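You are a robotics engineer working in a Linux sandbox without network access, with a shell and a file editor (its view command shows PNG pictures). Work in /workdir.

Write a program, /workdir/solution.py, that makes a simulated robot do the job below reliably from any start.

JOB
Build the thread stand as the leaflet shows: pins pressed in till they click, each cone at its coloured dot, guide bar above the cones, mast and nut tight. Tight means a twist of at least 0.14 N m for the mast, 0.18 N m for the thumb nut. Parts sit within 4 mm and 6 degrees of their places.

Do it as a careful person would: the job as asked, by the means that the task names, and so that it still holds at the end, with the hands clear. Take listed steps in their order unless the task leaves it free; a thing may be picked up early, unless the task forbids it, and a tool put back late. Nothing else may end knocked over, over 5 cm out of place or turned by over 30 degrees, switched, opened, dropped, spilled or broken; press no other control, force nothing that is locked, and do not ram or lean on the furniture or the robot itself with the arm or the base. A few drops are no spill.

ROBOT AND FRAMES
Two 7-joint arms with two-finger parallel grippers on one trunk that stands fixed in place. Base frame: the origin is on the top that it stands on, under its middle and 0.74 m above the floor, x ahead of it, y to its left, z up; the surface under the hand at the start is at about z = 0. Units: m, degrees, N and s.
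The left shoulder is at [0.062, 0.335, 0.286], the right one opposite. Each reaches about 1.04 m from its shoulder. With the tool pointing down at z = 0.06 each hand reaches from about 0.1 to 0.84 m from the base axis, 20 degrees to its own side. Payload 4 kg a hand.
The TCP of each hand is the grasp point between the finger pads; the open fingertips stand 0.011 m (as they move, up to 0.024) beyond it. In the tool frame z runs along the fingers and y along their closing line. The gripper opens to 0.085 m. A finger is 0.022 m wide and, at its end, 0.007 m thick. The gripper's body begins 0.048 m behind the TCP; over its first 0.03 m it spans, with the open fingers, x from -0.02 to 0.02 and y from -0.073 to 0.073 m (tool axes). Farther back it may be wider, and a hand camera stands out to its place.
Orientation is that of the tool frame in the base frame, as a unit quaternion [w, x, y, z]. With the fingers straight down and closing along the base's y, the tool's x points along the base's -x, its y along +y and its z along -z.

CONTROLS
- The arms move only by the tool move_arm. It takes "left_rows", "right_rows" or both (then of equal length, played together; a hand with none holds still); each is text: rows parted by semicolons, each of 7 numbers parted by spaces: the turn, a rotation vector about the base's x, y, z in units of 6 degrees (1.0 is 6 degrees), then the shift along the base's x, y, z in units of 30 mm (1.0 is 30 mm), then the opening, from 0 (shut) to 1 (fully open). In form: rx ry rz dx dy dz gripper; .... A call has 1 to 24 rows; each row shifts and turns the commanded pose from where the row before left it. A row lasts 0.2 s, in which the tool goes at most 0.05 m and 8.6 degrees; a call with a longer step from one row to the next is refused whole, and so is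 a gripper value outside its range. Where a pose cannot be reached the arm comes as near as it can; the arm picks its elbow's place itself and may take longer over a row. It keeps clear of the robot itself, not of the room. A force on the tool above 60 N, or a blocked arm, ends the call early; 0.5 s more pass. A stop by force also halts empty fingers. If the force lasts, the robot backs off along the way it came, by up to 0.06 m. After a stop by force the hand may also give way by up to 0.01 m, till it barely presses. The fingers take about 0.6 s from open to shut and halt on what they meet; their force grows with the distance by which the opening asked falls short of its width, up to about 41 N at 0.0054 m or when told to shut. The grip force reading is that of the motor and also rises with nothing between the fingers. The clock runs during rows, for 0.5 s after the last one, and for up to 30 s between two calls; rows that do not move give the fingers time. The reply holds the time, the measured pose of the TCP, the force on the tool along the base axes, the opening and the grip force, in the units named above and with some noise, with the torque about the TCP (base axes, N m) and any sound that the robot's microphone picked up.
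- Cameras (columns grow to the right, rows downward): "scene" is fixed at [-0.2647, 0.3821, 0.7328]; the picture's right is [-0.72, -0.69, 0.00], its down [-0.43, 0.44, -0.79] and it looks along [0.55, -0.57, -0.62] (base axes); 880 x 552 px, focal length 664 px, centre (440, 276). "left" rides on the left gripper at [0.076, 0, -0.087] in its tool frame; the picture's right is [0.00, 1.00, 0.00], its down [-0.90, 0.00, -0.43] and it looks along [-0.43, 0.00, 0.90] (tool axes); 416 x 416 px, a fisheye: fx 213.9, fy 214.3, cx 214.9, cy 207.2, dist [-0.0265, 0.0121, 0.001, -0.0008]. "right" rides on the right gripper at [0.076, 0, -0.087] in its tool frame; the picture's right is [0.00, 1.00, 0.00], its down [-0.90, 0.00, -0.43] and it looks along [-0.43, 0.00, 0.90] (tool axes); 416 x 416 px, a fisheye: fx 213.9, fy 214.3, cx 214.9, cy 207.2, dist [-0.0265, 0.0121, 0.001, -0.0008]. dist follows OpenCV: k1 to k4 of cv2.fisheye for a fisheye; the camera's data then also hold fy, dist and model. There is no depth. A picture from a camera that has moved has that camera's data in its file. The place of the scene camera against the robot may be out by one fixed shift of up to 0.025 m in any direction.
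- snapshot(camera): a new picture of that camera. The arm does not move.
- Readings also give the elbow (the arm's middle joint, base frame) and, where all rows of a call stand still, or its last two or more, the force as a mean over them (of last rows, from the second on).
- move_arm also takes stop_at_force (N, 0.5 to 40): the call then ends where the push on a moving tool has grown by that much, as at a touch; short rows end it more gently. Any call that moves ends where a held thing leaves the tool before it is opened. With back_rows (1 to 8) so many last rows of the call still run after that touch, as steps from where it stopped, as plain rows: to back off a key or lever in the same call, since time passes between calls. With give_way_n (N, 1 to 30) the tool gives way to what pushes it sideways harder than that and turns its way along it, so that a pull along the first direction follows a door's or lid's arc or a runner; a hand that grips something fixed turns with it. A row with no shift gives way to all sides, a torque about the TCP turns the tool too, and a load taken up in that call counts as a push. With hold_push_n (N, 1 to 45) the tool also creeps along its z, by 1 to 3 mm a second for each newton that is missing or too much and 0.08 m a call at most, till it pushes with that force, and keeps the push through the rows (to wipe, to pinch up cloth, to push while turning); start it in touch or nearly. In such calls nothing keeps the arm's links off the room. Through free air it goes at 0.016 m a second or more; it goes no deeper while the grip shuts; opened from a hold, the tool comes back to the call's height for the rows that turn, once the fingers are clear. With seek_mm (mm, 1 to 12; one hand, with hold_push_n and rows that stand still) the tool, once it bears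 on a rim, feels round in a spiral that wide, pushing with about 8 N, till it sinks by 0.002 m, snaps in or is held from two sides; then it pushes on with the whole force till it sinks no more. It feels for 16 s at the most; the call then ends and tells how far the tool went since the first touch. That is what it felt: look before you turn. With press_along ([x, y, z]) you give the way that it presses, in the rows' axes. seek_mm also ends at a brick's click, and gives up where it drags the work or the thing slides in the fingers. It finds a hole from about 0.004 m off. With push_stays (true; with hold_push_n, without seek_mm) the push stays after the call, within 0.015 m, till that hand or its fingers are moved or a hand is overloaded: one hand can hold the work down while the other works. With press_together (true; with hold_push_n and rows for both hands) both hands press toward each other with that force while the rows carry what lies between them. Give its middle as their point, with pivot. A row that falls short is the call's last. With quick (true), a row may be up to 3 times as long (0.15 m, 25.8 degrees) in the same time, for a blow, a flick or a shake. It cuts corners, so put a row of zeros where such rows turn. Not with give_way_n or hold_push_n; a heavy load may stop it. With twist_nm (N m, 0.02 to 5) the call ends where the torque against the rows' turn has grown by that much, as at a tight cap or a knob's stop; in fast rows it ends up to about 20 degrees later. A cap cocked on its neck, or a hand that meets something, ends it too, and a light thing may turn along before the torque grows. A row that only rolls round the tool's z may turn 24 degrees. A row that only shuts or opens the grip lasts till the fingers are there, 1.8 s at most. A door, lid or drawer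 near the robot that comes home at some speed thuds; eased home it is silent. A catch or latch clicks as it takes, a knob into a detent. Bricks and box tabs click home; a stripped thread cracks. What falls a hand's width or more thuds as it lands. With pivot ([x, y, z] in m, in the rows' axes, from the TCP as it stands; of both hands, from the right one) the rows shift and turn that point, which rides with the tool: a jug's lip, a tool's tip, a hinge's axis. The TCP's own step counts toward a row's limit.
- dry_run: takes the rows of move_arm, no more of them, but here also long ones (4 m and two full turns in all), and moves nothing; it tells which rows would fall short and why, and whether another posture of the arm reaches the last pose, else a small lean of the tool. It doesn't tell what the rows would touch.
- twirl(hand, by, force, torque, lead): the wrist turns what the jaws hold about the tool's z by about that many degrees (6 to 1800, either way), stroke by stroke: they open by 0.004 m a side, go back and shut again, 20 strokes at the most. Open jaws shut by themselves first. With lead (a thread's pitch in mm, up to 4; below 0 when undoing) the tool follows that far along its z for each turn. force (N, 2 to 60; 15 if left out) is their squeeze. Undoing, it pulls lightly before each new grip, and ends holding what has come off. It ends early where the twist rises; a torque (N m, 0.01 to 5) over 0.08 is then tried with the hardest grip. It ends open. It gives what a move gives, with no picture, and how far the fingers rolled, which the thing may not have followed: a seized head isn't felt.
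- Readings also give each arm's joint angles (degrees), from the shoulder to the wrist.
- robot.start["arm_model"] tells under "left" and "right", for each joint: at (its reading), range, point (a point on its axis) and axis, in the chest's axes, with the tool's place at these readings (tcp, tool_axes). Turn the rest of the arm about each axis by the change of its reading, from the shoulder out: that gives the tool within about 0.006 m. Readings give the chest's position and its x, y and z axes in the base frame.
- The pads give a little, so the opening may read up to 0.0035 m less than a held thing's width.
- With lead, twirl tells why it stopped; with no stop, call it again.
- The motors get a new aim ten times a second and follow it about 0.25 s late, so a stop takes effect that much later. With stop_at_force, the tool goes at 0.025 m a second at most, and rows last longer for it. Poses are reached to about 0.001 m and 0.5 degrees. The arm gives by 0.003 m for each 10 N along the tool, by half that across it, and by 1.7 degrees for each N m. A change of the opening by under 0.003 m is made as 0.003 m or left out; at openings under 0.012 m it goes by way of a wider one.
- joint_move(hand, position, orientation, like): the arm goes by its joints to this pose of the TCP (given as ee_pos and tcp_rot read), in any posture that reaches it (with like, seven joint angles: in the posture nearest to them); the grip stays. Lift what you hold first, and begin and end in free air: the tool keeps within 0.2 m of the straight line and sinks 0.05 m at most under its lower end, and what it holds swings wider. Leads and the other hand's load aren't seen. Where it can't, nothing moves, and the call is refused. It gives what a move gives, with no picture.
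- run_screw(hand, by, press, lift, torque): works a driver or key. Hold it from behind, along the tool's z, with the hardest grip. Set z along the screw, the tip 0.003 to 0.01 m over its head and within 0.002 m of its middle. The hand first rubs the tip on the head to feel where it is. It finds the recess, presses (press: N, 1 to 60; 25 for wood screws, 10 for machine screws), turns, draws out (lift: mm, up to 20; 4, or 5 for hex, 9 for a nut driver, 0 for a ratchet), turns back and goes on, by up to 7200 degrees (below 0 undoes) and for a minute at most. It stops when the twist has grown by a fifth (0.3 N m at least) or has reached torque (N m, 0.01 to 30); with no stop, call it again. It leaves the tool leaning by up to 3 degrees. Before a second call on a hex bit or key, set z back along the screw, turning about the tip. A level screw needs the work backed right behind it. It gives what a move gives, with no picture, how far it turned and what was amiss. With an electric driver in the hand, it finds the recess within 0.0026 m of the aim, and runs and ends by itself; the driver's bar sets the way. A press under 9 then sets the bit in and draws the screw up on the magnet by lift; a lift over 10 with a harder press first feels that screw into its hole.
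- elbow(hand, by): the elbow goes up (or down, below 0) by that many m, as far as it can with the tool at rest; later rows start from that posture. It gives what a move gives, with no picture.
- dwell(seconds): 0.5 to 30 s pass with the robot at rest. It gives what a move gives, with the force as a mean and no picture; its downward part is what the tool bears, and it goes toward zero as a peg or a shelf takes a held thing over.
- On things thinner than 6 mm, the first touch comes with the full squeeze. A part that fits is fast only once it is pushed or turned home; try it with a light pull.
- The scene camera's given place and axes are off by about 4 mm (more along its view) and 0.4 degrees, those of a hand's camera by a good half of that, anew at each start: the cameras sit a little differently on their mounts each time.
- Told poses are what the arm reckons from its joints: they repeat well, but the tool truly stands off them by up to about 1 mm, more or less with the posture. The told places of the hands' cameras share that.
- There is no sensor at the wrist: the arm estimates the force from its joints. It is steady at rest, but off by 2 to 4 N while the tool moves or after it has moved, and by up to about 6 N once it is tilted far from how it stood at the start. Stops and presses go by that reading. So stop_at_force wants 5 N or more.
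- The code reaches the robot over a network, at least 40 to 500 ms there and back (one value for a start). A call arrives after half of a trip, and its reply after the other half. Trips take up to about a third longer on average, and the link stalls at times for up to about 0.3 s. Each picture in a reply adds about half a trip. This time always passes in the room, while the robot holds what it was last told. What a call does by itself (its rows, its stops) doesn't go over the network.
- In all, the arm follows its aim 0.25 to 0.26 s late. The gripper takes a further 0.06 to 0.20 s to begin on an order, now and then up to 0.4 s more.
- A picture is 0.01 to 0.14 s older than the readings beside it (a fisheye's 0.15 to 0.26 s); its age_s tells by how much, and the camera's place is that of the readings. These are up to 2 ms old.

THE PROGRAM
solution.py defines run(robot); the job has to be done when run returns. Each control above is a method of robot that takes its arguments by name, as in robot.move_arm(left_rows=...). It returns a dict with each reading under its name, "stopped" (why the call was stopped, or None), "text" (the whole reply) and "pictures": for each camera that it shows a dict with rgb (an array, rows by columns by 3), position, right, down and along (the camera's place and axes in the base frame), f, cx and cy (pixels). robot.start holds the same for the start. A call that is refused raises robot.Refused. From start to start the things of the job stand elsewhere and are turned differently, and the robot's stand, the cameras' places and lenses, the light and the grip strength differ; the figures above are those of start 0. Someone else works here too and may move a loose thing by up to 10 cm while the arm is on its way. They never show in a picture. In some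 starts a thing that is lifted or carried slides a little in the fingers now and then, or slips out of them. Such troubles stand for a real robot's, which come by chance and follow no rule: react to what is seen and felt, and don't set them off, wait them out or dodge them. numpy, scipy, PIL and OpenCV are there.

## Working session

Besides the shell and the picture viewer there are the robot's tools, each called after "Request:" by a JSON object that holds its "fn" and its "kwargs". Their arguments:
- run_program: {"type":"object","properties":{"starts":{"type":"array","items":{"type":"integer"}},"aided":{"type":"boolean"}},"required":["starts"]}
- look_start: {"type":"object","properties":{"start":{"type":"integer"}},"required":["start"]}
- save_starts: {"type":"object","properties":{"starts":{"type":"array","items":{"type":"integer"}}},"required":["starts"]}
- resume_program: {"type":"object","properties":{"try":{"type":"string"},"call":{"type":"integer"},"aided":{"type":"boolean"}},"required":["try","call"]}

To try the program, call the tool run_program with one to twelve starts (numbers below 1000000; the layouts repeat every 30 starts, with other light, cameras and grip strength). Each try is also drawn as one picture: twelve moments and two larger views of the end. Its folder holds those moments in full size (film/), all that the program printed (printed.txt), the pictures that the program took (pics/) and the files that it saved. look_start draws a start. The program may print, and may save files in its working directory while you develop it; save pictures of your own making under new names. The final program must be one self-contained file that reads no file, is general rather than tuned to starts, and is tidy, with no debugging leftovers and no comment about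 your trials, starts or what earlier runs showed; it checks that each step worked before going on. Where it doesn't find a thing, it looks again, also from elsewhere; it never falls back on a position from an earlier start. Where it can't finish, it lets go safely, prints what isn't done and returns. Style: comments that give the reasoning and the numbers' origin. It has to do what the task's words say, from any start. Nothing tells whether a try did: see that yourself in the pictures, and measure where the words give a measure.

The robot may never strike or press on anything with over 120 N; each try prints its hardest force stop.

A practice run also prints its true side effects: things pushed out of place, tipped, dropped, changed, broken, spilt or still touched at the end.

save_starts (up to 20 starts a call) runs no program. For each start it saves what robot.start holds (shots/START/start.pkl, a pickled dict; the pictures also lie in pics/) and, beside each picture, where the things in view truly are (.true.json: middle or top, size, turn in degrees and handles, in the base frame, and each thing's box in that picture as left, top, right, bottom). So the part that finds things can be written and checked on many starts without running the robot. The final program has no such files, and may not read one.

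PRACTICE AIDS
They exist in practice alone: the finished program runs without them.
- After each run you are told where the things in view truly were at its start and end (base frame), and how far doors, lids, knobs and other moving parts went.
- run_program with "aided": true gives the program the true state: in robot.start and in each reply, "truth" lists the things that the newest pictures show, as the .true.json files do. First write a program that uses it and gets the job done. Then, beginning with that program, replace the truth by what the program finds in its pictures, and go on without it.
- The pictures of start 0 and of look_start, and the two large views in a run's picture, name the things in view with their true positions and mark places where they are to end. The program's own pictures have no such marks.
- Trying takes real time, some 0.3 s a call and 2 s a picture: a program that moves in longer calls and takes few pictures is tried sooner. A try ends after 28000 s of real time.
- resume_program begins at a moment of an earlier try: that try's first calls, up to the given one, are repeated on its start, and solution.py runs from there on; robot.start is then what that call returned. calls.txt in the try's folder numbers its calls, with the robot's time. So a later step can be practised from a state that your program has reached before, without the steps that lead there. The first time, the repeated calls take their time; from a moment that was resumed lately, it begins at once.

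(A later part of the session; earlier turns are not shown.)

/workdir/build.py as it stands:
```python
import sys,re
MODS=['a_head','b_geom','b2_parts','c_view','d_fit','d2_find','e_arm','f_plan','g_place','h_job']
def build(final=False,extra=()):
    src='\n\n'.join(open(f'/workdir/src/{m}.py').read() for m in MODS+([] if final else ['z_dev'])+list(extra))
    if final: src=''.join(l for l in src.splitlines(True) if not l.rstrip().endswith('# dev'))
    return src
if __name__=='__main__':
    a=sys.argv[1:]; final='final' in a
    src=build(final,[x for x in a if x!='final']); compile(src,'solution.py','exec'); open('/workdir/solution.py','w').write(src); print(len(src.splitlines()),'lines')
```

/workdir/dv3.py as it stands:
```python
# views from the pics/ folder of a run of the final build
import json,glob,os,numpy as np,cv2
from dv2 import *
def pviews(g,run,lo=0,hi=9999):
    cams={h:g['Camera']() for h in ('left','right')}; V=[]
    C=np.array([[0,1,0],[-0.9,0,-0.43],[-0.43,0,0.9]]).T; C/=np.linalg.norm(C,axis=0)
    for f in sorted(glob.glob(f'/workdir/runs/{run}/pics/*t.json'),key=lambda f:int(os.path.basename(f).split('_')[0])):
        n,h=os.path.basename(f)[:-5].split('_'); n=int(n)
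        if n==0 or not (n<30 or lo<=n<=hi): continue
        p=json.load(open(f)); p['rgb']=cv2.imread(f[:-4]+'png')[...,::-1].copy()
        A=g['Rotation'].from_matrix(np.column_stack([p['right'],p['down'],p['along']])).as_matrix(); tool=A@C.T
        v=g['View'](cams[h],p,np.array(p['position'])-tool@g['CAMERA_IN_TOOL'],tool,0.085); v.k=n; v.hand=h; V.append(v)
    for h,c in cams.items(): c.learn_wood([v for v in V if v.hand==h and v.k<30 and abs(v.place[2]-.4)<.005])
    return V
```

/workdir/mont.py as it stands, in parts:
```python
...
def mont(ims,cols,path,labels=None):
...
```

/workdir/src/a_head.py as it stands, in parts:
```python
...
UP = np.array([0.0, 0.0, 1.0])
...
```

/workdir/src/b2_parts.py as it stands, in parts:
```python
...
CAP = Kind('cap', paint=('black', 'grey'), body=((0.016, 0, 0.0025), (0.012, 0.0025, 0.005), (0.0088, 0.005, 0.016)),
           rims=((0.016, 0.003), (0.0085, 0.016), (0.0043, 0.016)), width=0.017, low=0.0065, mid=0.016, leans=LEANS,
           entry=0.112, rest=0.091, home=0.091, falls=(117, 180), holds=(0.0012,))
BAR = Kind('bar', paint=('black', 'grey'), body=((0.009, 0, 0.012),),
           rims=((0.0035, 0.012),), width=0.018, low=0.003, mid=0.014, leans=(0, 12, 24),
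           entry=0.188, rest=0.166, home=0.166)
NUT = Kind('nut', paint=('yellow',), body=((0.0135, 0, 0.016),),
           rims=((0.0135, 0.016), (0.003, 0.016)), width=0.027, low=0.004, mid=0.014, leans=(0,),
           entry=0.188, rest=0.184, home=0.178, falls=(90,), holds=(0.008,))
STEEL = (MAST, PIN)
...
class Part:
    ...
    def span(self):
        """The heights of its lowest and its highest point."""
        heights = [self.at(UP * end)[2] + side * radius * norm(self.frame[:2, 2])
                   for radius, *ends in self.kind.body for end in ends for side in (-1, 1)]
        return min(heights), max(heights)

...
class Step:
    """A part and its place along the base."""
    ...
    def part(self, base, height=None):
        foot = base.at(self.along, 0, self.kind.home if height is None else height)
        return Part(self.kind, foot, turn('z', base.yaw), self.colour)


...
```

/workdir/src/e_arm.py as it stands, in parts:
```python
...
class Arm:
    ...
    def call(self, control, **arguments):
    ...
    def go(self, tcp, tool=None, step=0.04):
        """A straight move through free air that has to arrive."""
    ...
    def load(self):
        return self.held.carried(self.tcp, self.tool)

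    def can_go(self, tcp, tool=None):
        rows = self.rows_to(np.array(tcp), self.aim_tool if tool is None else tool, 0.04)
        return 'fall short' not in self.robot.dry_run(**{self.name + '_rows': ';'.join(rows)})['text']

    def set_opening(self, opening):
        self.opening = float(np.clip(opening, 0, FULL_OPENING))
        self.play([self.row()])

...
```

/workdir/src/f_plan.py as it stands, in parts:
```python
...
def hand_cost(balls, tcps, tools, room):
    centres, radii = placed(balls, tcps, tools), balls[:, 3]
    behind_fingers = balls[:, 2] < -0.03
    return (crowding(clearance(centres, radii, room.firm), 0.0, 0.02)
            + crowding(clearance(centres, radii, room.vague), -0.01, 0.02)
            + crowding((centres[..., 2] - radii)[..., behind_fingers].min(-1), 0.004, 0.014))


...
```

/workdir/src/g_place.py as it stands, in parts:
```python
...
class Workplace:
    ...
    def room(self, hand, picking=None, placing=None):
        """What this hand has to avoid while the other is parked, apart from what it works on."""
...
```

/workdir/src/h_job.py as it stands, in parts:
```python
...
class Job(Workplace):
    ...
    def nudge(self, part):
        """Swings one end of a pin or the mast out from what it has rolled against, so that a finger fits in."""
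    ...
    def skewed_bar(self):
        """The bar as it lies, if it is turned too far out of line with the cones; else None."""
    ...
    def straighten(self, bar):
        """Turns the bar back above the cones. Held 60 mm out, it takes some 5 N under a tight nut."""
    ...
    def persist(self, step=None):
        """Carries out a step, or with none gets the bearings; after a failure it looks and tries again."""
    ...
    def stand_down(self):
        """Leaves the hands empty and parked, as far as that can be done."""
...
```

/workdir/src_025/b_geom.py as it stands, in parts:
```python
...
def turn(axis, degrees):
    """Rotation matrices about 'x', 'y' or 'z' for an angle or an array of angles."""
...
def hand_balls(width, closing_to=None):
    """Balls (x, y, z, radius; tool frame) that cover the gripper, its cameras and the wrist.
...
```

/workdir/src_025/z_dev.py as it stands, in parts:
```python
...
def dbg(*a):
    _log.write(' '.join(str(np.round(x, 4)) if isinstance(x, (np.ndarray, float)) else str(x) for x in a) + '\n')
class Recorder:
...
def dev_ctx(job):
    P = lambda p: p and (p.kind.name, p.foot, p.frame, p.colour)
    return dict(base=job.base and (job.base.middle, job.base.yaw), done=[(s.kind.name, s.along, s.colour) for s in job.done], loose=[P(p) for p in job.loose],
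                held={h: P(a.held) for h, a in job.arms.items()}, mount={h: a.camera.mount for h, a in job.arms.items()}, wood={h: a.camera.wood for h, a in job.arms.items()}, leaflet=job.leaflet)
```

View /workdir/v/a.png

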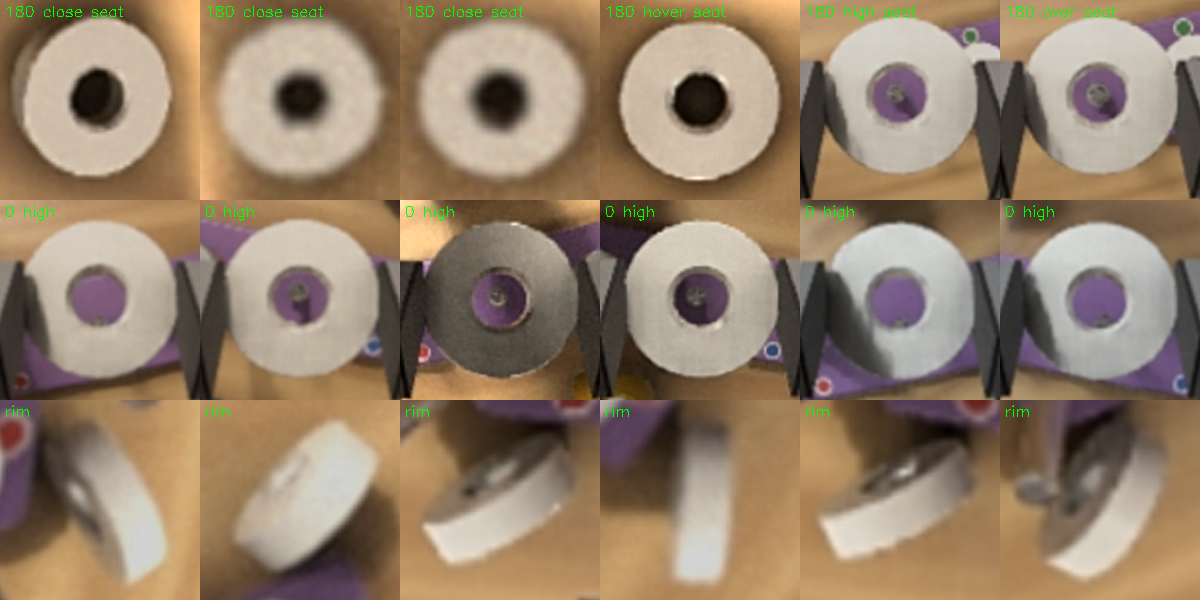

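```bash
cd /workdir && cat > src/x_stress.py <<'EOF'
ATTEMPTS = 6
CHANCE = dict(mast=0.6, pin=0.45, seat=0.35, cone=0.12, cap=0.2, bar=1.0, nut=0.6)
class Stress(Job):
    fault = False; nudged = 0
    def lift(self, arm, part, grip, column):
        super().lift(arm, part, grip, column)
        if not self.fault: return
        self.fault = False; rnd = self.rnd
        for _ in range(6):
            tool = arm.aim_tool @ turn('y', rnd.uniform(-1, 1) * (5 if part.kind is BAR else 14)) @ turn('x', rnd.uniform(-1, 1) * (16 if part.kind is BAR else 8))
            tcp = arm.aim - rnd.uniform(0, max(0, arm.load.span[0] - 0.12)) * UP
            if hand_cost(hand_balls(0.06), tcp[None], tool[None], self.room(arm.name))[0] < 150 and arm.can_go(tcp, tool): arm.go(tcp, tool); break
        dbg('note FAULT', arm.load.foot.round(3), round(arm.load.tilt))
        held, arm.held = arm.held, None
        arm.set_opening(arm.width + 0.014); arm.call('dwell', seconds=1.0)
        arm.held = held
        arm.set_opening(0); arm.call('dwell', seconds=0.5)
    def bring(self, step):
        lying = [p for p in self.loose if p.fallen and p.kind in STEEL and p.span[0] < 0.001]
        if lying and self.nudged < 1:
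            self.nudged += 1
            try: self.nudge(lying[0])
            except Trouble as t: dbg('note forced nudge', t)
        return super().bring(step)
    def build(self):
        self.rnd = np.random.default_rng(int(abs(self.arms['left'].tcp).sum() * 1e5))
        self.persist()
        for step in self.steps:
            dbg('=====', str(step)); self.fault = self.rnd.random() < CHANCE[step.kind.name]
            if any(s not in self.done and s.along == step.along and s.kind is not CAP for s in self.steps[:self.steps.index(step)]): continue
            try: self.persist(step)
            except Trouble as t: dbg('note GAVE UP', t); self.stand_down()
        if Step(NUT) in self.finished and self.rnd.random() < 0.4:
            with suppress(*self.failures):
                yaw = self.base.yaw; bar = Step(BAR).part(self.base); self.base.yaw -= 5
                dbg('note before', [(t['name'][:6], t['yaw']) for t in self.arms['left'].robot.truth or [] if t['name'] in ('mast', 'thumb nut', 'guide bar', 'thread stand base')])
                try: self.straighten(bar)
                finally: self.base.yaw = yaw
                self.skewed_bar()
                dbg('note after', [(t['name'][:6], t['yaw']) for t in self.arms['left'].robot.truth or [] if t['name'] in ('mast', 'thumb nut', 'guide bar', 'thread stand base')])
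        dbg('note END', len(self.finished))
        self.stand_down()
def print(*a): pass
def run(robot):
    robot = Recorder(robot); job = Stress(robot); _ctx.append(lambda: dev_ctx(job)); job.build()
EOF
python3 build.py x_stress
```

```text
2512 lines
```

Request:
{"fn": "run_program", "kwargs": {"starts": [136,137,139,141,144,146,149], "aided": true}}

```text
start 136: the program ran to its end; ended at 4084 s after 1450 calls; force stops 0; side effects: none; picture: runs/030_start136/film.png
truly, at the start (base frame, m): thread stand base middle [0.26, -0.131, 0.015], turned -92.0 degrees; cone seat middle [0.425, 0.116, 0.007], turned -68.0 degrees; thread cone middle [0.287, -0.519, 0.031], turned -96.0 degrees; spool cap middle [0.344, 0.097, 0.008], turned 5.0 degrees; cone seat middle [0.099, -0.099, 0.007], turned 89.0 degrees; thread cone middle [0.217, -0.326, 0.031], turned -90.0 degrees; spool cap middle [0.259, 0.127, 0.008], turned 23.0 degrees; cone seat middle [0.089, 0.192, 0.007], turned 160.0 degrees; thread cone middle [0.282, -0.434, 0.031], turned -178.0 degrees; spool cap middle [0.186, 0.124, 0.008], turned 152.0 degrees; cone seat middle [0.167, -0.014, 0.007], turned 99.0 degrees; thread cone middle [0.185, -0.436, 0.031], turned -96.0 degrees; spool cap middle [0.147, -0.292, 0.008], turned 87.0 degrees; guide bar middle [0.332, -0.22, 0.006], turned -90.0 degrees; mast middle [0.396, -0.31, 0.098], turned -172.0 degrees; spool pin middle [0.389, -0.058, 0.053], turned -170.0 degrees
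truly, at the end (base frame, m): thread stand base middle [0.26, -0.131, 0.015], turned -92.0 degrees; cone seat middle [0.262, -0.079, 0.023], turned -101.0 degrees; thread cone middle [0.265, -0.01, 0.06], turned 34.0 degrees; spool cap middle [0.265, -0.009, 0.099], turned 27.0 degrees; cone seat middle [0.264, -0.01, 0.023], turned -173.0 degrees; thread cone middle [0.262, -0.08, 0.06], turned 44.0 degrees; spool cap middle [0.259, -0.185, 0.099], turned -44.0 degrees; cone seat middle [0.258, -0.184, 0.023], turned -124.0 degrees; thread cone middle [0.258, -0.184, 0.06], turned -156.0 degrees; spool cap middle [0.262, -0.079, 0.099], turned 109.0 degrees; cone seat middle [0.167, -0.014, 0.007], turned 99.0 degrees; thread cone middle [0.185, -0.436, 0.031], turned -96.0 degrees; spool cap middle [0.116, -0.303, 0.008], turned 77.0 degrees; guide bar middle [0.323, -0.22, 0.006], turned -88.0 degrees; mast middle [0.344, -0.223, 0.011], turned 175.0 degrees; spool pin middle [0.083, -0.15, 0.004], turned -46.0 degrees

start 137: the program ran to its end; ended at 5427 s after 1754 calls; force stops 1, the hardest at 74 N; side effects: none; picture: runs/030_start137/film.png
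truly, at the start (base frame, m): thread stand base middle [0.281, -0.171, 0.015], turned -87.0 degrees; cone seat middle [0.211, 0.032, 0.007], turned -102.0 degrees; thread cone middle [0.471, -0.522, 0.031], turned 176.0 degrees; spool cap middle [0.335, 0.072, 0.008], turned 137.0 degrees; cone seat middle [0.14, 0.045, 0.007], turned -81.0 degrees; thread cone middle [0.3, -0.393, 0.031], turned -112.0 degrees; spool cap middle [0.166, -0.09, 0.008], turned 38.0 degrees; cone seat middle [0.096, -0.136, 0.007], turned 118.0 degrees; thread cone middle [0.315, -0.51, 0.031], turned -57.0 degrees; spool cap middle [0.398, 0.017, 0.008], turned -8.0 degrees; cone seat middle [0.081, 0.135, 0.007], turned -155.0 degrees; thread cone middle [0.192, -0.444, 0.031], turned -72.0 degrees; spool cap middle [0.415, 0.112, 0.008], turned -154.0 degrees; guide bar middle [0.382, -0.277, 0.006], turned -91.0 degrees; mast middle [0.45, -0.325, 0.098], turned -178.0 degrees; spool pin middle [0.434, -0.096, 0.053], turned -180.0 degrees
truly, at the end (base frame, m): thread stand base middle [0.282, -0.174, 0.015], turned -87.0 degrees; cone seat middle [0.211, 0.032, 0.007], turned -102.0 degrees; thread cone middle [0.274, -0.053, 0.06], turned -163.0 degrees; spool cap middle [0.284, -0.226, 0.099], turned 168.0 degrees; cone seat middle [0.274, -0.052, 0.023], turned -20.0 degrees; thread cone middle [0.278, -0.122, 0.06], turned -138.0 degrees; spool cap middle [0.166, -0.09, 0.008], turned 38.0 degrees; cone seat middle [0.279, -0.121, 0.023], turned 123.0 degrees; thread cone middle [0.284, -0.226, 0.06], turned 18.0 degrees; spool cap middle [0.278, -0.122, 0.099], turned 19.0 degrees; cone seat middle [0.285, -0.227, 0.023], turned 157.0 degrees; thread cone middle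 [0.192, -0.444, 0.031], turned -72.0 degrees; spool cap middle [0.274, -0.053, 0.099], turned -134.0 degrees; guide bar middle [0.282, -0.175, 0.172], turned -84.0 degrees; mast middle [0.282, -0.174, 0.102], turned -136.0 degrees; spool pin middle [0.275, -0.052, 0.064], turned -9.0 degrees

start 139: the program ran to its end; ended at 5688 s after 2512 calls; force stops 0; side effects: ts mast was dropped, not set down; ts nut was dropped, not set down; ts bar was dropped, not set down; picture: runs/030_start139/film.png
truly, at the start (base frame, m): thread stand base middle [0.214, -0.074, 0.015], turned 101.0 degrees; cone seat middle [0.218, 0.137, 0.007], turned -90.0 degrees; thread cone middle [0.31, -0.49, 0.031], turned -30.0 degrees; spool cap middle [0.345, 0.247, 0.008], turned 84.0 degrees; cone seat middle [0.148, 0.156, 0.007], turned -82.0 degrees; thread cone middle [0.184, -0.279, 0.031], turned -22.0 degrees; spool cap middle [0.135, 0.276, 0.008], turned 143.0 degrees; cone seat middle [0.315, 0.148, 0.007], turned 123.0 degrees; thread cone middle [0.349, -0.381, 0.031], turned -129.0 degrees; spool cap middle [0.333, 0.016, 0.008], turned -79.0 degrees; cone seat middle [0.402, 0.115, 0.007], turned 77.0 degrees; thread cone middle [0.216, -0.372, 0.031], turned -25.0 degrees; spool cap middle [0.387, 0.016, 0.008], turned -90.0 degrees; guide bar middle [0.363, -0.157, 0.006], turned -90.0 degrees; mast middle [0.442, -0.248, 0.098], turned 177.0 degrees; spool pin middle [0.454, 0.004, 0.053], turned 178.0 degrees
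truly, at the end (base frame, m): thread stand base middle [0.214, -0.074, 0.015], turned 101.0 degrees; cone seat middle [0.192, 0.047, 0.023], turned -86.0 degrees; thread cone middle [0.237, -0.194, 0.06], turned -73.0 degrees; spool cap middle [0.204, -0.023, 0.099], turned 101.0 degrees; cone seat middle [0.236, -0.194, 0.023], turned -73.0 degrees; thread cone middle [0.223, -0.125, 0.06], turned -60.0 degrees; spool cap middle [0.211, 0.523, 0.011], turned -158.0 degrees; cone seat middle [0.204, -0.023, 0.023], turned 174.0 degrees; thread cone middle [0.204, -0.022, 0.06], turned -71.0 degrees; spool cap middle [0.223, -0.125, 0.099], turned -98.0 degrees; cone seat middle [0.223, -0.125, 0.023], turned -25.0 degrees; thread cone middle [0.19, 0.047, 0.06], turned -123.0 degrees; spool cap middle [0.237, -0.194, 0.099], turned -42.0 degrees; guide bar middle [0.214, -0.073, 0.172], turned -79.0 degrees; mast middle [0.214, -0.074, 0.102], turned -15.0 degrees; thumb nut middle [0.214, -0.074, 0.186], turned 119.0 degrees

start 141: the program ran to its end; ended at 3393 s after 1573 calls; force stops 0; side effects: none; picture: runs/030_start141/film.png
truly, at the start (base frame, m): thread stand base middle [0.304, -0.186, 0.015], turned -87.0 degrees; cone seat middle [0.109, -0.096, 0.007], turned -85.0 degrees; thread cone middle [0.243, -0.567, 0.031], turned 49.0 degrees; spool cap middle [0.35, 0.117, 0.008], turned -27.0 degrees; cone seat middle [0.106, 0.04, 0.007], turned -95.0 degrees; thread cone middle [0.333, -0.402, 0.031], turned -91.0 degrees; spool cap middle [0.425, 0.14, 0.008], turned 30.0 degrees; cone seat middle [0.353, 0.034, 0.007], turned 150.0 degrees; thread cone middle [0.445, -0.471, 0.031], turned 69.0 degrees; spool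 cap middle [0.143, -0.216, 0.008], turned -84.0 degrees; cone seat middle [0.462, 0.048, 0.007], turned -52.0 degrees; thread cone middle [0.159, -0.358, 0.031], turned 121.0 degrees; spool cap middle [0.208, -0.045, 0.008], turned 89.0 degrees; guide bar middle [0.385, -0.285, 0.006], turned -89.0 degrees; mast middle [0.467, -0.336, 0.098], turned 172.0 degrees; spool pin middle [0.463, -0.101, 0.053], turned 172.0 degrees
truly, at the end (base frame, m): thread stand base middle [0.304, -0.186, 0.015], turned -87.0 degrees; cone seat middle [0.298, -0.064, 0.023], turned -36.0 degrees; thread cone middle [0.297, -0.064, 0.06], turned 88.0 degrees; spool cap middle [0.306, -0.239, 0.099], turned -14.0 degrees; cone seat middle [0.309, -0.308, 0.023], turned -134.0 degrees; thread cone middle [0.301, -0.133, 0.06], turned -22.0 degrees; spool cap middle [0.298, -0.064, 0.099], turned -22.0 degrees; cone seat middle [0.302, -0.135, 0.023], turned 141.0 degrees; thread cone middle [0.305, -0.238, 0.06], turned 150.0 degrees; spool cap middle [0.31, -0.309, 0.099], turned -58.0 degrees; cone seat middle [0.307, -0.238, 0.023], turned 27.0 degrees; thread cone middle [0.31, -0.309, 0.06], turned 70.0 degrees; spool cap middle [0.301, -0.134, 0.099], turned 80.0 degrees; guide bar middle [0.304, -0.187, 0.172], turned -91.0 degrees; mast middle [0.304, -0.186, 0.102], turned -126.0 degrees; spool pin middle [0.298, -0.064, 0.064], turned 132.0 degrees

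start 144: the program ran to its end; ended at 3697 s after 1467 calls; force stops 1, the hardest at 133 N; side effects: none; picture: runs/030_start144/film.png
truly, at the start (base frame, m): thread stand base middle [0.286, -0.216, 0.015], turned -85.0 degrees; cone seat middle [0.16, -0.234, 0.007], turned -179.0 degrees; thread cone middle [0.202, -0.61, 0.031], turned -41.0 degrees; spool cap middle [0.29, -0.018, 0.008], turned 46.0 degrees; cone seat middle [0.102, -0.016, 0.007], turned -125.0 degrees; thread cone middle [0.151, -0.437, 0.031], turned 131.0 degrees; spool cap middle [0.413, 0.109, 0.008], turned -108.0 degrees; cone seat middle [0.294, 0.108, 0.007], turned 160.0 degrees; thread cone middle [0.421, -0.454, 0.031], turned -67.0 degrees; spool cap middle [0.551, 0.133, 0.008], turned -61.0 degrees; cone seat middle [0.202, 0.111, 0.007], turned 66.0 degrees; thread cone middle [0.339, -0.484, 0.031], turned -13.0 degrees; spool cap middle [0.187, -0.138, 0.008], turned 24.0 degrees; guide bar middle [0.382, -0.261, 0.006], turned -92.0 degrees; mast middle [0.452, -0.355, 0.098], turned 164.0 degrees; spool pin middle [0.451, -0.098, 0.053], turned 179.0 degrees
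truly, at the end (base frame, m): thread stand base middle [0.285, -0.216, 0.015], turned -85.0 degrees; cone seat middle [0.28, -0.164, 0.023], turned -115.0 degrees; thread cone middle [0.273, -0.094, 0.06], turned 31.0 degrees; spool cap middle [0.29, -0.039, 0.008], turned 22.0 degrees; cone seat middle [0.102, -0.016, 0.007], turned -125.0 degrees; thread cone middle [0.28, -0.163, 0.06], turned -85.0 degrees; spool cap middle [0.281, -0.164, 0.099], turned -115.0 degrees; cone seat middle [0.291, -0.268, 0.023], turned -177.0 degrees; thread cone middle [0.29, -0.267, 0.06], turned 10.0 degrees; spool cap middle [0.274, -0.094, 0.099], turned -67.0 degrees; cone seat middle [0.273, -0.094, 0.023], turned -105.0 degrees; thread cone middle [0.339, -0.484, 0.031], turned -13.0 degrees; spool cap middle [0.29, -0.268, 0.099], turned 62.0 degrees; guide bar middle [0.285, -0.216, 0.172], turned -89.0 degrees; mast middle [0.285, -0.216, 0.102], turned 163.0 degrees; spool pin middle [0.29, -0.268, 0.065], turned 179.0 degrees

start 146: the program ran to its end; ended at 2550 s after 1174 calls; force stops 0; side effects: none; picture: runs/030_start146/film.png
truly, at the start (base frame, m): thread stand base middle [0.295, -0.135, 0.015], turned -90.0 degrees; cone seat middle [0.057, -0.091, 0.007], turned -44.0 degrees; thread cone middle [0.311, -0.498, 0.031], turned 173.0 degrees; spool cap middle [0.135, -0.041, 0.008], turned -8.0 degrees; cone seat middle [0.166, 0.213, 0.007], turned 128.0 degrees; thread cone middle [0.182, -0.344, 0.031], turned -122.0 degrees; spool cap middle [0.202, -0.101, 0.008], turned -132.0 degrees; cone seat middle [0.281, 0.107, 0.007], turned 80.0 degrees; thread cone middle [0.38, -0.451, 0.031], turned -172.0 degrees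; spool cap middle [0.39, 0.156, 0.008], turned -56.0 degrees; cone seat middle [0.46, 0.171, 0.007], turned 135.0 degrees; thread cone middle [0.224, -0.429, 0.031], turned 65.0 degrees; spool cap middle [0.211, 0.012, 0.008], turned -73.0 degrees; guide bar middle [0.375, -0.205, 0.006], turned -86.0 degrees; mast middle [0.454, -0.316, 0.098], turned 178.0 degrees; spool pin middle [0.447, -0.057, 0.053], turned -177.0 degrees
truly, at the end (base frame, m): thread stand base middle [0.295, -0.135, 0.015], turned -90.0 degrees; cone seat middle [0.294, -0.256, 0.023], turned -9.0 degrees; thread cone middle [0.294, -0.013, 0.06], turned 173.0 degrees; spool cap middle [0.295, -0.013, 0.099], turned 34.0 degrees; cone seat middle [0.295, -0.013, 0.023], turned -35.0 degrees; thread cone middle [0.296, -0.084, 0.06], turned -117.0 degrees; spool cap middle [0.295, -0.188, 0.099], turned -88.0 degrees; cone seat middle [0.295, -0.187, 0.023], turned 115.0 degrees; thread cone middle [0.295, -0.188, 0.06], turned -101.0 degrees; spool cap middle [0.295, -0.257, 0.099], turned -92.0 degrees; cone seat middle [0.295, -0.082, 0.023], turned 81.0 degrees; thread cone middle [0.295, -0.258, 0.06], turned 59.0 degrees; spool cap middle [0.295, -0.083, 0.099], turned -88.0 degrees; guide bar middle [0.295, -0.135, 0.172], turned 93.0 degrees; mast middle [0.295, -0.135, 0.102], turned -179.0 degrees; spool pin middle [0.295, -0.013, 0.064], turned -141.0 degrees

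start 149: the program ran to its end; ended at 2616 s after 1193 calls; force stops 0; side effects: none; picture: runs/030_start149/film.png
truly, at the start (base frame, m): thread stand base middle [0.281, -0.195, 0.015], turned -92.0 degrees; cone seat middle [0.244, 0.05, 0.007], turned 19.0 degrees; thread cone middle [0.288, -0.598, 0.031], turned 106.0 degrees; spool cap middle [0.456, 0.056, 0.008], turned 133.0 degrees; cone seat middle [0.277, 0.129, 0.007], turned -41.0 degrees; thread cone middle [0.181, -0.411, 0.031], turned -31.0 degrees; spool cap middle [0.14, 0.097, 0.008], turned 127.0 degrees; cone seat middle [0.105, -0.018, 0.007], turned 136.0 degrees; thread cone middle [0.391, -0.466, 0.031], turned 10.0 degrees; spool cap middle [0.378, 0.032, 0.008], turned 95.0 degrees; cone seat middle [0.154, -0.174, 0.007], turned -165.0 degrees; thread cone middle [0.302, -0.431, 0.031], turned 29.0 degrees; spool cap middle [0.398, -0.077, 0.008], turned -76.0 degrees; guide bar middle [0.378, -0.272, 0.006], turned -90.0 degrees; mast middle [0.447, -0.371, 0.098], turned 178.0 degrees; spool pin middle [0.468, -0.053, 0.053], turned -175.0 degrees
truly, at the end (base frame, m): thread stand base middle [0.278, -0.197, 0.015], turned -92.0 degrees; cone seat middle [0.284, -0.074, 0.023], turned 42.0 degrees; thread cone middle [0.283, -0.074, 0.06], turned -174.0 degrees; spool cap middle [0.274, -0.318, 0.099], turned 137.0 degrees; cone seat middle [0.275, -0.248, 0.023], turned 17.0 degrees; thread cone middle [0.28, -0.144, 0.06], turned -34.0 degrees; spool cap middle [0.275, -0.248, 0.099], turned 132.0 degrees; cone seat middle [0.272, -0.318, 0.023], turned 97.0 degrees; thread cone middle [0.275, -0.248, 0.06], turned 97.0 degrees; spool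 cap middle [0.283, -0.075, 0.099], turned 69.0 degrees; cone seat middle [0.279, -0.144, 0.023], turned 167.0 degrees; thread cone middle [0.274, -0.32, 0.06], turned -27.0 degrees; spool cap middle [0.28, -0.145, 0.099], turned -61.0 degrees; guide bar middle [0.277, -0.197, 0.172], turned -97.0 degrees; mast middle [0.278, -0.197, 0.102], turned -108.0 degrees; spool pin middle [0.276, -0.248, 0.064], turned -179.0 degrees
```

```bash
cd /workdir && python3 st.py '030_*' | grep -vE 'note (inspect|down|noway)|touches|slipped out|base jump|slide|early' | sed 's/note //; s/TROUBLE/T/; s/  */ /g; s/ lean .*upright/ up/; s/ to \[.*//' | cut -c1-125
```

```text
030_start136 
 mast: #106 p024 FAULT [ 0.39 -0.341 0.146] 12
 mast: #148 p036 nudge [ 0.3466 -0.2546 0.0114] -87 right 82.6773 [ 0.0221 -0.044 0. ]
 mast: #153 p036 forced nudge the fingers met something on their way down
 mast: #153 p036 nudge [ 0.3466 -0.2546 0.0114] -87 left 73.7539 [ 0.0221 -0.044 0. ]
 mast: #159 p036 T the fingers met something on their way down
 mast: #199 p048 nudge [ 0.3459 -0.2571 0.0114] -87 right 92.5571 [ 0.0221 -0.044 0. ]
 mast: #204 p048 T the fingers met something on their way down
 mast: #242 p060 nudge [ 0.3455 -0.2657 0.0114] -88 right 63.4782 [ 0.0216 -0.0443 0. ]
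 mast: #247 p060 T the fingers met something on their way down
 mast: #285 p072 nudge [ 0.3457 -0.2675 0.0114] -88 left 60.5634 [ 0.0216 -0.0443 0. ]
 mast: #291 p072 T the fingers met something on their way down
 mast: #330 p084 nudge [ 0.3455 -0.2806 0.0114] -89 left 53.6896 [ 0.021 -0.0446 0. ]
 mast: #336 p084 T the fingers met something on their way down
 mast: #337 p085 GAVE UP the mast failed 6 times
 pin at 3: #385 p089 FAULT [ 0.371 -0.06 0.145] 12
 pin at 4: no click
 pin at 4: #594 p113 pressed False 0.0105 False [-0.1 0.4 -0.9]
 pin at 4: #595 p113 T it is not in its socket
 pin at 4: #666 p134 T no loose pin is in view
 pin at 4: #713 p148 T no hand gets at the pin
 pin at 4: #786 p169 T no loose pin is in view
 pin at 4: #864 p190 T no loose pin is in view
 pin at 4: #933 p211 T no loose pin is in view
 pin at 4: #934 p212 GAVE UP the pin at socket 4 failed 6 times
 seat at 3: #981 p217 FAULT [ 0.094 -0.099 0.189] 8
 yellow cone at 2: #1169 p247 FAULT [ 0.22 -0.328 0.189] 3
 yellow cone at 2: #1233 p265 relay cone 115 left up 75
 nut: #1449 p293 END 12
030_start137 
 mast: #106 p024 FAULT [ 0.447 -0.319 0.197] 2
 mast: #172 p039 T it does not go on
 pin at 2: #277 p054 FAULT [ 0.431 -0.264 0.166] 12
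 pin at 3: #365 p070 FAULT [ 0.417 -0.109 0.162] 14
 pin at 3: #428 p088 forced nudge no hand gets at the pin
 pin at 1: #536 p108 FAULT [ 0.515 -0.07 0.188] 94
 pin at 1: #630 p132 pressed False 0.0111 False [-0.1 -0.2 -1. ]
 pin at 1: #631 p132 T it is not in its socket
 pin at 4: #749 p159 T no loose pin is in view
 #780 stopped (left hand): the force on the tool passed its limit at 74 N (the reading
 pin at 4: #780 p168 T the left arm was stopped: stopped (left hand): the force on the tool passed its limit at 74 N (the rea
 pin at 4: #819 p180 T no hand gets at the pin
 pin at 4: #875 p198 T no loose pin is in view
 pin at 4: #939 p216 T no loose pin is in view
 pin at 4: #1001 p234 T no loose pin is in view
 pin at 4: #1002 p235 GAVE UP the pin at socket 4 failed 6 times
 seat at 3: #1052 p240 T the seat is no longer where it was
 bar: #1396 p294 FAULT [ 0.376 -0.279 0.158] 11
 bar: #1502 p319 skew 0.4776
 nut: #1515 p320 FAULT [0.485 0.093 0.21 ] 11
 nut: #1588 p340 relay nut 72 left up -36
 nut: #1595 p341 T the nut is no longer where it was
 nut: #1662 p358 relay nut 73 left up -24
 nut: #1753 p369 skew 3.0056
 nut: #1753 p369 END 15
030_start139 
 mast: #106 p024 FAULT [ 0.446 -0.227 0.188] 8
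 mast: #148 p036 nudge [ 0.4544 -0.3167 0.0168] -103 right 4.2671 [0.0298 0.0392 0. ]
 pin at 1: #306 p052 FAULT [ 0.447 -0.11 0.168] 9
 pin at 4: #389 p068 T the fingers did not close on the pin
 pin at 4: #427 p078 T the fingers did not close on the pin
 pin at 4: #474 p091 T the fingers did not close on the pin
 pin at 4: #523 p104 T the fingers did not close on the pin
 seat at 2: #616 p120 FAULT [0.4 0.116 0.184] 5
 seat at 3: #700 p137 FAULT [0.32 0.149 0.2 ] 12
 seat at 1: #786 p154 FAULT [0.153 0.155 0.219] 10
 cap at 2: #1025 p191 FAULT [0.388 0.018 0.217] 6
 cap at 4: #1171 p216 FAULT [0.135 0.274 0.205] 5
 cap at 4: #1241 p235 T no loose cap is in view
 cap at 4: #1301 p254 T no loose cap is in view
 cap at 4: #1359 p272 T no loose cap is in view
 cap at 4: #1425 p291 T no loose cap is in view
 cap at 4: #1484 p309 T no loose cap is in view
 cap at 4: #1485 p310 GAVE UP the cap at socket 4 failed 6 times
 bar: #1499 p311 FAULT [ 0.36 -0.156 0.154] 6
 bar: #1590 p330 T it lay on its narrow side and has been turned over
 bar: #1663 p347 T it does not go on
 bar: #1871 p366 T it does not go on
 bar: #2020 p385 T it does not go on
 bar: #2128 p408 skew 0.0336
 nut: #2141 p409 FAULT [0.455 0.22 0.169] 12
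 nut: #2209 p428 relay nut 37 left up -12
 nut: #2294 p436 T it is not on its place
 nut: #2369 p458 relay nut 366 left up -100
 nut: #2402 p462 relay nut 84 right up 60
 nut: #2511 p477 skew 0.6045
 nut: #2511 p477 END 18
030_start141 
 pin at 3: #199 p032 FAULT [ 0.45 -0.114 0.206] 12
 pin at 3: #251 p047 nudge [0.4196 0. 0.004 ] 40 right 5.2271 [0.0473 0.0136 0. ]
 pin at 1: #314 p054 FAULT [ 0.454 -0.205 0.167] 4
 pin at 1: #503 p075 T it does not go on
 seat at 3: #829 p136 FAULT [0.47 0.062 0.155] 7
 bar: #1280 p206 FAULT [ 0.393 -0.285 0.165] 16
 bar: #1352 p222 skew -0.2087
 nut: #1365 p223 FAULT [ 0.389 -0.107 0.193] 11
 nut: #1547 p258 skew 1.2339
 nut: #1547 p258 before [('thread', -87.0), ('guide ', -86.0), ('mast', -124.0)]
 nut: #1572 p262 skew -4.0157
 nut: #1572 p262 after [('thread', -87.0), ('guide ', -91.0), ('mast', -126.0)]
 nut: #1572 p262 END 19
030_start144 
 pin at 1: #223 p036 FAULT [ 0.443 -0.149 0.133] 6
 pin at 4: #364 p056 T no hand gets at the pin
 #411 stopped (left hand): the force on the tool passed its limit at 133 N (the readin
 pin at 4: #411 p069 T the left arm was stopped: stopped (left hand): the force on the tool passed its limit at 133 N (the re
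 pin at 4: #470 p087 T no loose pin is in view
 pin at 4: #529 p105 T no loose pin is in view
 pin at 4: #599 p123 T no loose pin is in view
 pin at 4: #656 p141 nudge [ 0.5264 -0.7187 0.004 ] 0 right 110.7272 [ 0.045 -0.02 0. ]
 pin at 4: #682 p145 T the fingers did not close on the pin
 pin at 4: #683 p146 GAVE UP the pin at socket 4 failed 6 times
 seat at 1: #778 p155 FAULT [0.196 0.115 0.168] 14
 cap at 2: #989 p193 FAULT [ 0.294 -0.016 0.151] 7
 bar: #1172 p227 FAULT [ 0.38 -0.261 0.189] 6
 bar: #1283 p252 skew 0.0339
 nut: #1296 p253 FAULT [ 0.451 -0.012 0.213] 2
 nut: #1442 p284 skew 0.6791
 nut: #1442 p284 before [('thread', -85.0), ('guide ', -84.0), ('mast', 164.0)]
 nut: #1466 p288 skew -4.1451
 nut: #1466 p288 after [('thread', -85.0), ('guide ', -89.0), ('mast', 163.0)]
 nut: #1466 p288 END 15
030_start146 
 pin at 2: #155 p029 FAULT [ 0.464 -0.112 0.218] 10
 pin at 2: #207 p044 nudge [ 0.3913 -0.1298 0.004 ] 105 right 199.5203 [ 0.0311 -0.0382 0. ]
 pin at 2: #212 p044 forced nudge the fingers met something on their way down
 pin at 4: #325 p054 FAULT [ 0.371 -0.086 0.176] 95
 pin at 4: #375 p067 T the fingers did not close on the pin
 seat at 4: #561 p095 FAULT [ 0.058 -0.09 0.21 ] 4
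 cap at 3: #807 p132 FAULT [0.391 0.151 0.15 ] 10
 cap at 4: #907 p152 relay cap 113 left up 77
 bar: #980 p161 FAULT [ 0.369 -0.194 0.198] 5
 bar: #1035 p171 T it lay on its narrow side and has been turned over
 bar: #1105 p187 skew 0.4365
 nut: #1173 p197 skew 2.8433
 nut: #1173 p197 END 19
030_start149 
 pin at 2: #167 p029 FAULT [ 0.476 -0.215 0.153] 8
 pin at 4: no click
 pin at 4: #480 p053 pressed True 0.0158 True [-2.4 -0.2 19.9]
 seat at 1: #558 p062 FAULT [0.248 0.048 0.167] 8
 seat at 4: #644 p079 FAULT [ 0.1 -0.02 0.17] 11
 bar: #975 p128 FAULT [ 0.37 -0.272 0.184] 15
 bar: #1045 p144 skew 0.068
 nut: #1058 p145 FAULT [0.363 0.107 0.177] 3
 nut: #1167 p167 skew -2.1757
 nut: #1167 p167 before [('thread', -92.0), ('guide ', -94.0), ('mast', -107.0)]
 nut: #1192 p171 skew -4.297
 nut: #1192 p171 after [('thread', -92.0), ('guide ', -97.0), ('mast', -108.0)]
 nut: #1192 p171 END 19
```

```bash
cd /workdir && python3 build.py final >/dev/null; f(){ grep -E "^  #($2) " runs/030_start$1/log.txt | sed -E 's/orientation: \[[^]]*\], //; s/w=[0-9.]+ g=[0-9.]+//; s/\{hand: //; s/_rows: / /; s/0\.00000/0/g' | cut -c1-265; }; f 137 '77[6-9]|780'; grep -B8 '^  #780' runs/030_start137/log.txt | grep -vE '^  #' | cut -c1-150; echo; f 144 '40[7-9]|41[01]';  grep -B14 '^  #411' runs/030_start144/log.txt | grep -vE '^  #' | cut -c1-150; grep -m1 '^leaflet' runs/030_start137/log.txt runs/030_start144/log.txt; python3 - <<'EOF'
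import sys; sys.path.insert(0,'/workdir')
from dv3 import *
ims=[dv.rec('runs/030_start137',168)['pic']['rgb'],dv.rec('runs/030_start144',69)['pic']['rgb'],dv.rec('runs/030_start137',169)['pic']['rgb'],dv.rec('runs/030_start144',70)['pic']['rgb']]
mont([cv2.resize(i,(300,300)) for i in ims],4,'v/a.png',['137 before','144 before','137 stop','144 stop'])
EOF
```

```text
  #776 joint_move left, position: [0.2702, 0.3244, 0.313], like: [1.5, -13.1, 0.0, 116.6, 0.0, 76.5, -61.5]} | t=2364.1 p=[0.2701, 0.3242, 0.3134] F=[-0.1, -0.2, -1.1]  J=[1.5, -13.3, 0.3, 116.6, -0.1, 76.5, -61.2] stop=None []
  #778 snap p168 left survey real=3729
  #779 joint_move left, position: [0.2503, 0.362, 0.6367], like: [-126.5, -61.3, -16.5, 67.5, -17.8, 109.0, 57.9]} | t=2389.6 p=[0.2501, 0.3619, 0.6368] F=[-2.8, 0.0, -2.4]  J=[-91.9, -34.8, -68.0, 66.2, 30.3, 114.1, 5.2] stop=None []
  #780 joint_move left, position: [-0.2036, 0.2876, 0.3262], like: [-140.4, -26.3, 0.1, 137.0, 47.0, 62.3, -9.1]} | t=2392.3 p=[0.0592, 0.4822, 0.5338] F=[-0.7, -0.8, -2.5]  J=[-103.8, -33.5, -38.3, 95.5, 26.8, 100.0, -17.8] stop=stopped (left hand): the force on t
nut 
   peak 0.9352 [0.478 0.096]
   next 0.2965 [ 0.512 -0.518]
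pin row [-0.08 -0.8   0.  ] 0.0
   next 0.0009 [-0.05  -0.798]
   peak 0.2042 [-0.08   0.446]
   next 0.1866 [0.176 0.038]

  #407 joint_move left, position: [0.2135, 0.3365, 0.2077], like: [-11.2, 1.5, -2.9, 129.2, -3.1, 67.4, 64.8]} | t=926.3 p=[0.2138, 0.3363, 0.208] F=[-1.8, -1.4, -0.2]  J=[-9.1, 1.5, -0.7, 129.1, -3.0, 67.5, 64.9] stop=None []
  #408 joint_move {'hand': 'left', 'position': [0.1913, 0.2641, 0.6728], 'orientation': [-0.4803, 0.6938, -0.4518, -0.2896], 'like': [-102.7, -63.1, -8.2, 64.1, -13.6, 109.0, 146.8]} REFUSED it found no way there; nothing moved
  #409 joint_move left, position: [0.2283, 0.4594, 0.4985], like: [-55.9, -30.8, -4.5, 96.6, -8.3, 88.2, 105.8]} | t=929.2 p=[0.2285, 0.4594, 0.4993] F=[1.4, -0.6, -0.6]  J=[-57.3, -30.7, -4.6, 96.3, -9.0, 88.6, 106.8] stop=None []
  #410 joint_move left, position: [0.1913, 0.2641, 0.6728], like: [-102.7, -63.1, -8.2, 64.1, -13.6, 109.0, 146.8]} | t=932.5 p=[0.1912, 0.2636, 0.6727] F=[4.3, 0.5, -1.2]  J=[-69.0, -42.1, -60.9, 62.6, 33.8, 117.2, 97.9] stop=None []
  #411 joint_move left, position: [-0.1355, 0.4425, 0.4542], like: [-112.0, -30.0, 4.7, 105.4, 22.7, 86.0, 141.3]} | t=935.3 p=[-0.0208, 0.4828, 0.5679] F=[0.7, -5.2, 0.1]  J=[-93.5, -34.8, -14.2, 91.4, 27.6, 97.6, 125.8] stop=stopped (left hand): the force on the 
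   peak 0.1253 [-0.08   0.422]
   next 0.1201 [ 0.32 -0.46]
note noway left [-151.  -12.    0.  136.    0.   56.  -67.]
note noway left [-159.   11.    0.  130.    0.   39. -148.]
note noway left [-93. -27.  28. 124.  13.  81. 139.]
runs/030_start137/log.txt:leaflet 0.9176132 [ 0.516 -0.168  0.   ] 0.0
runs/030_start144/log.txt:leaflet 0.9060309 [ 0.514 -0.136  0.   ] 0.0
```

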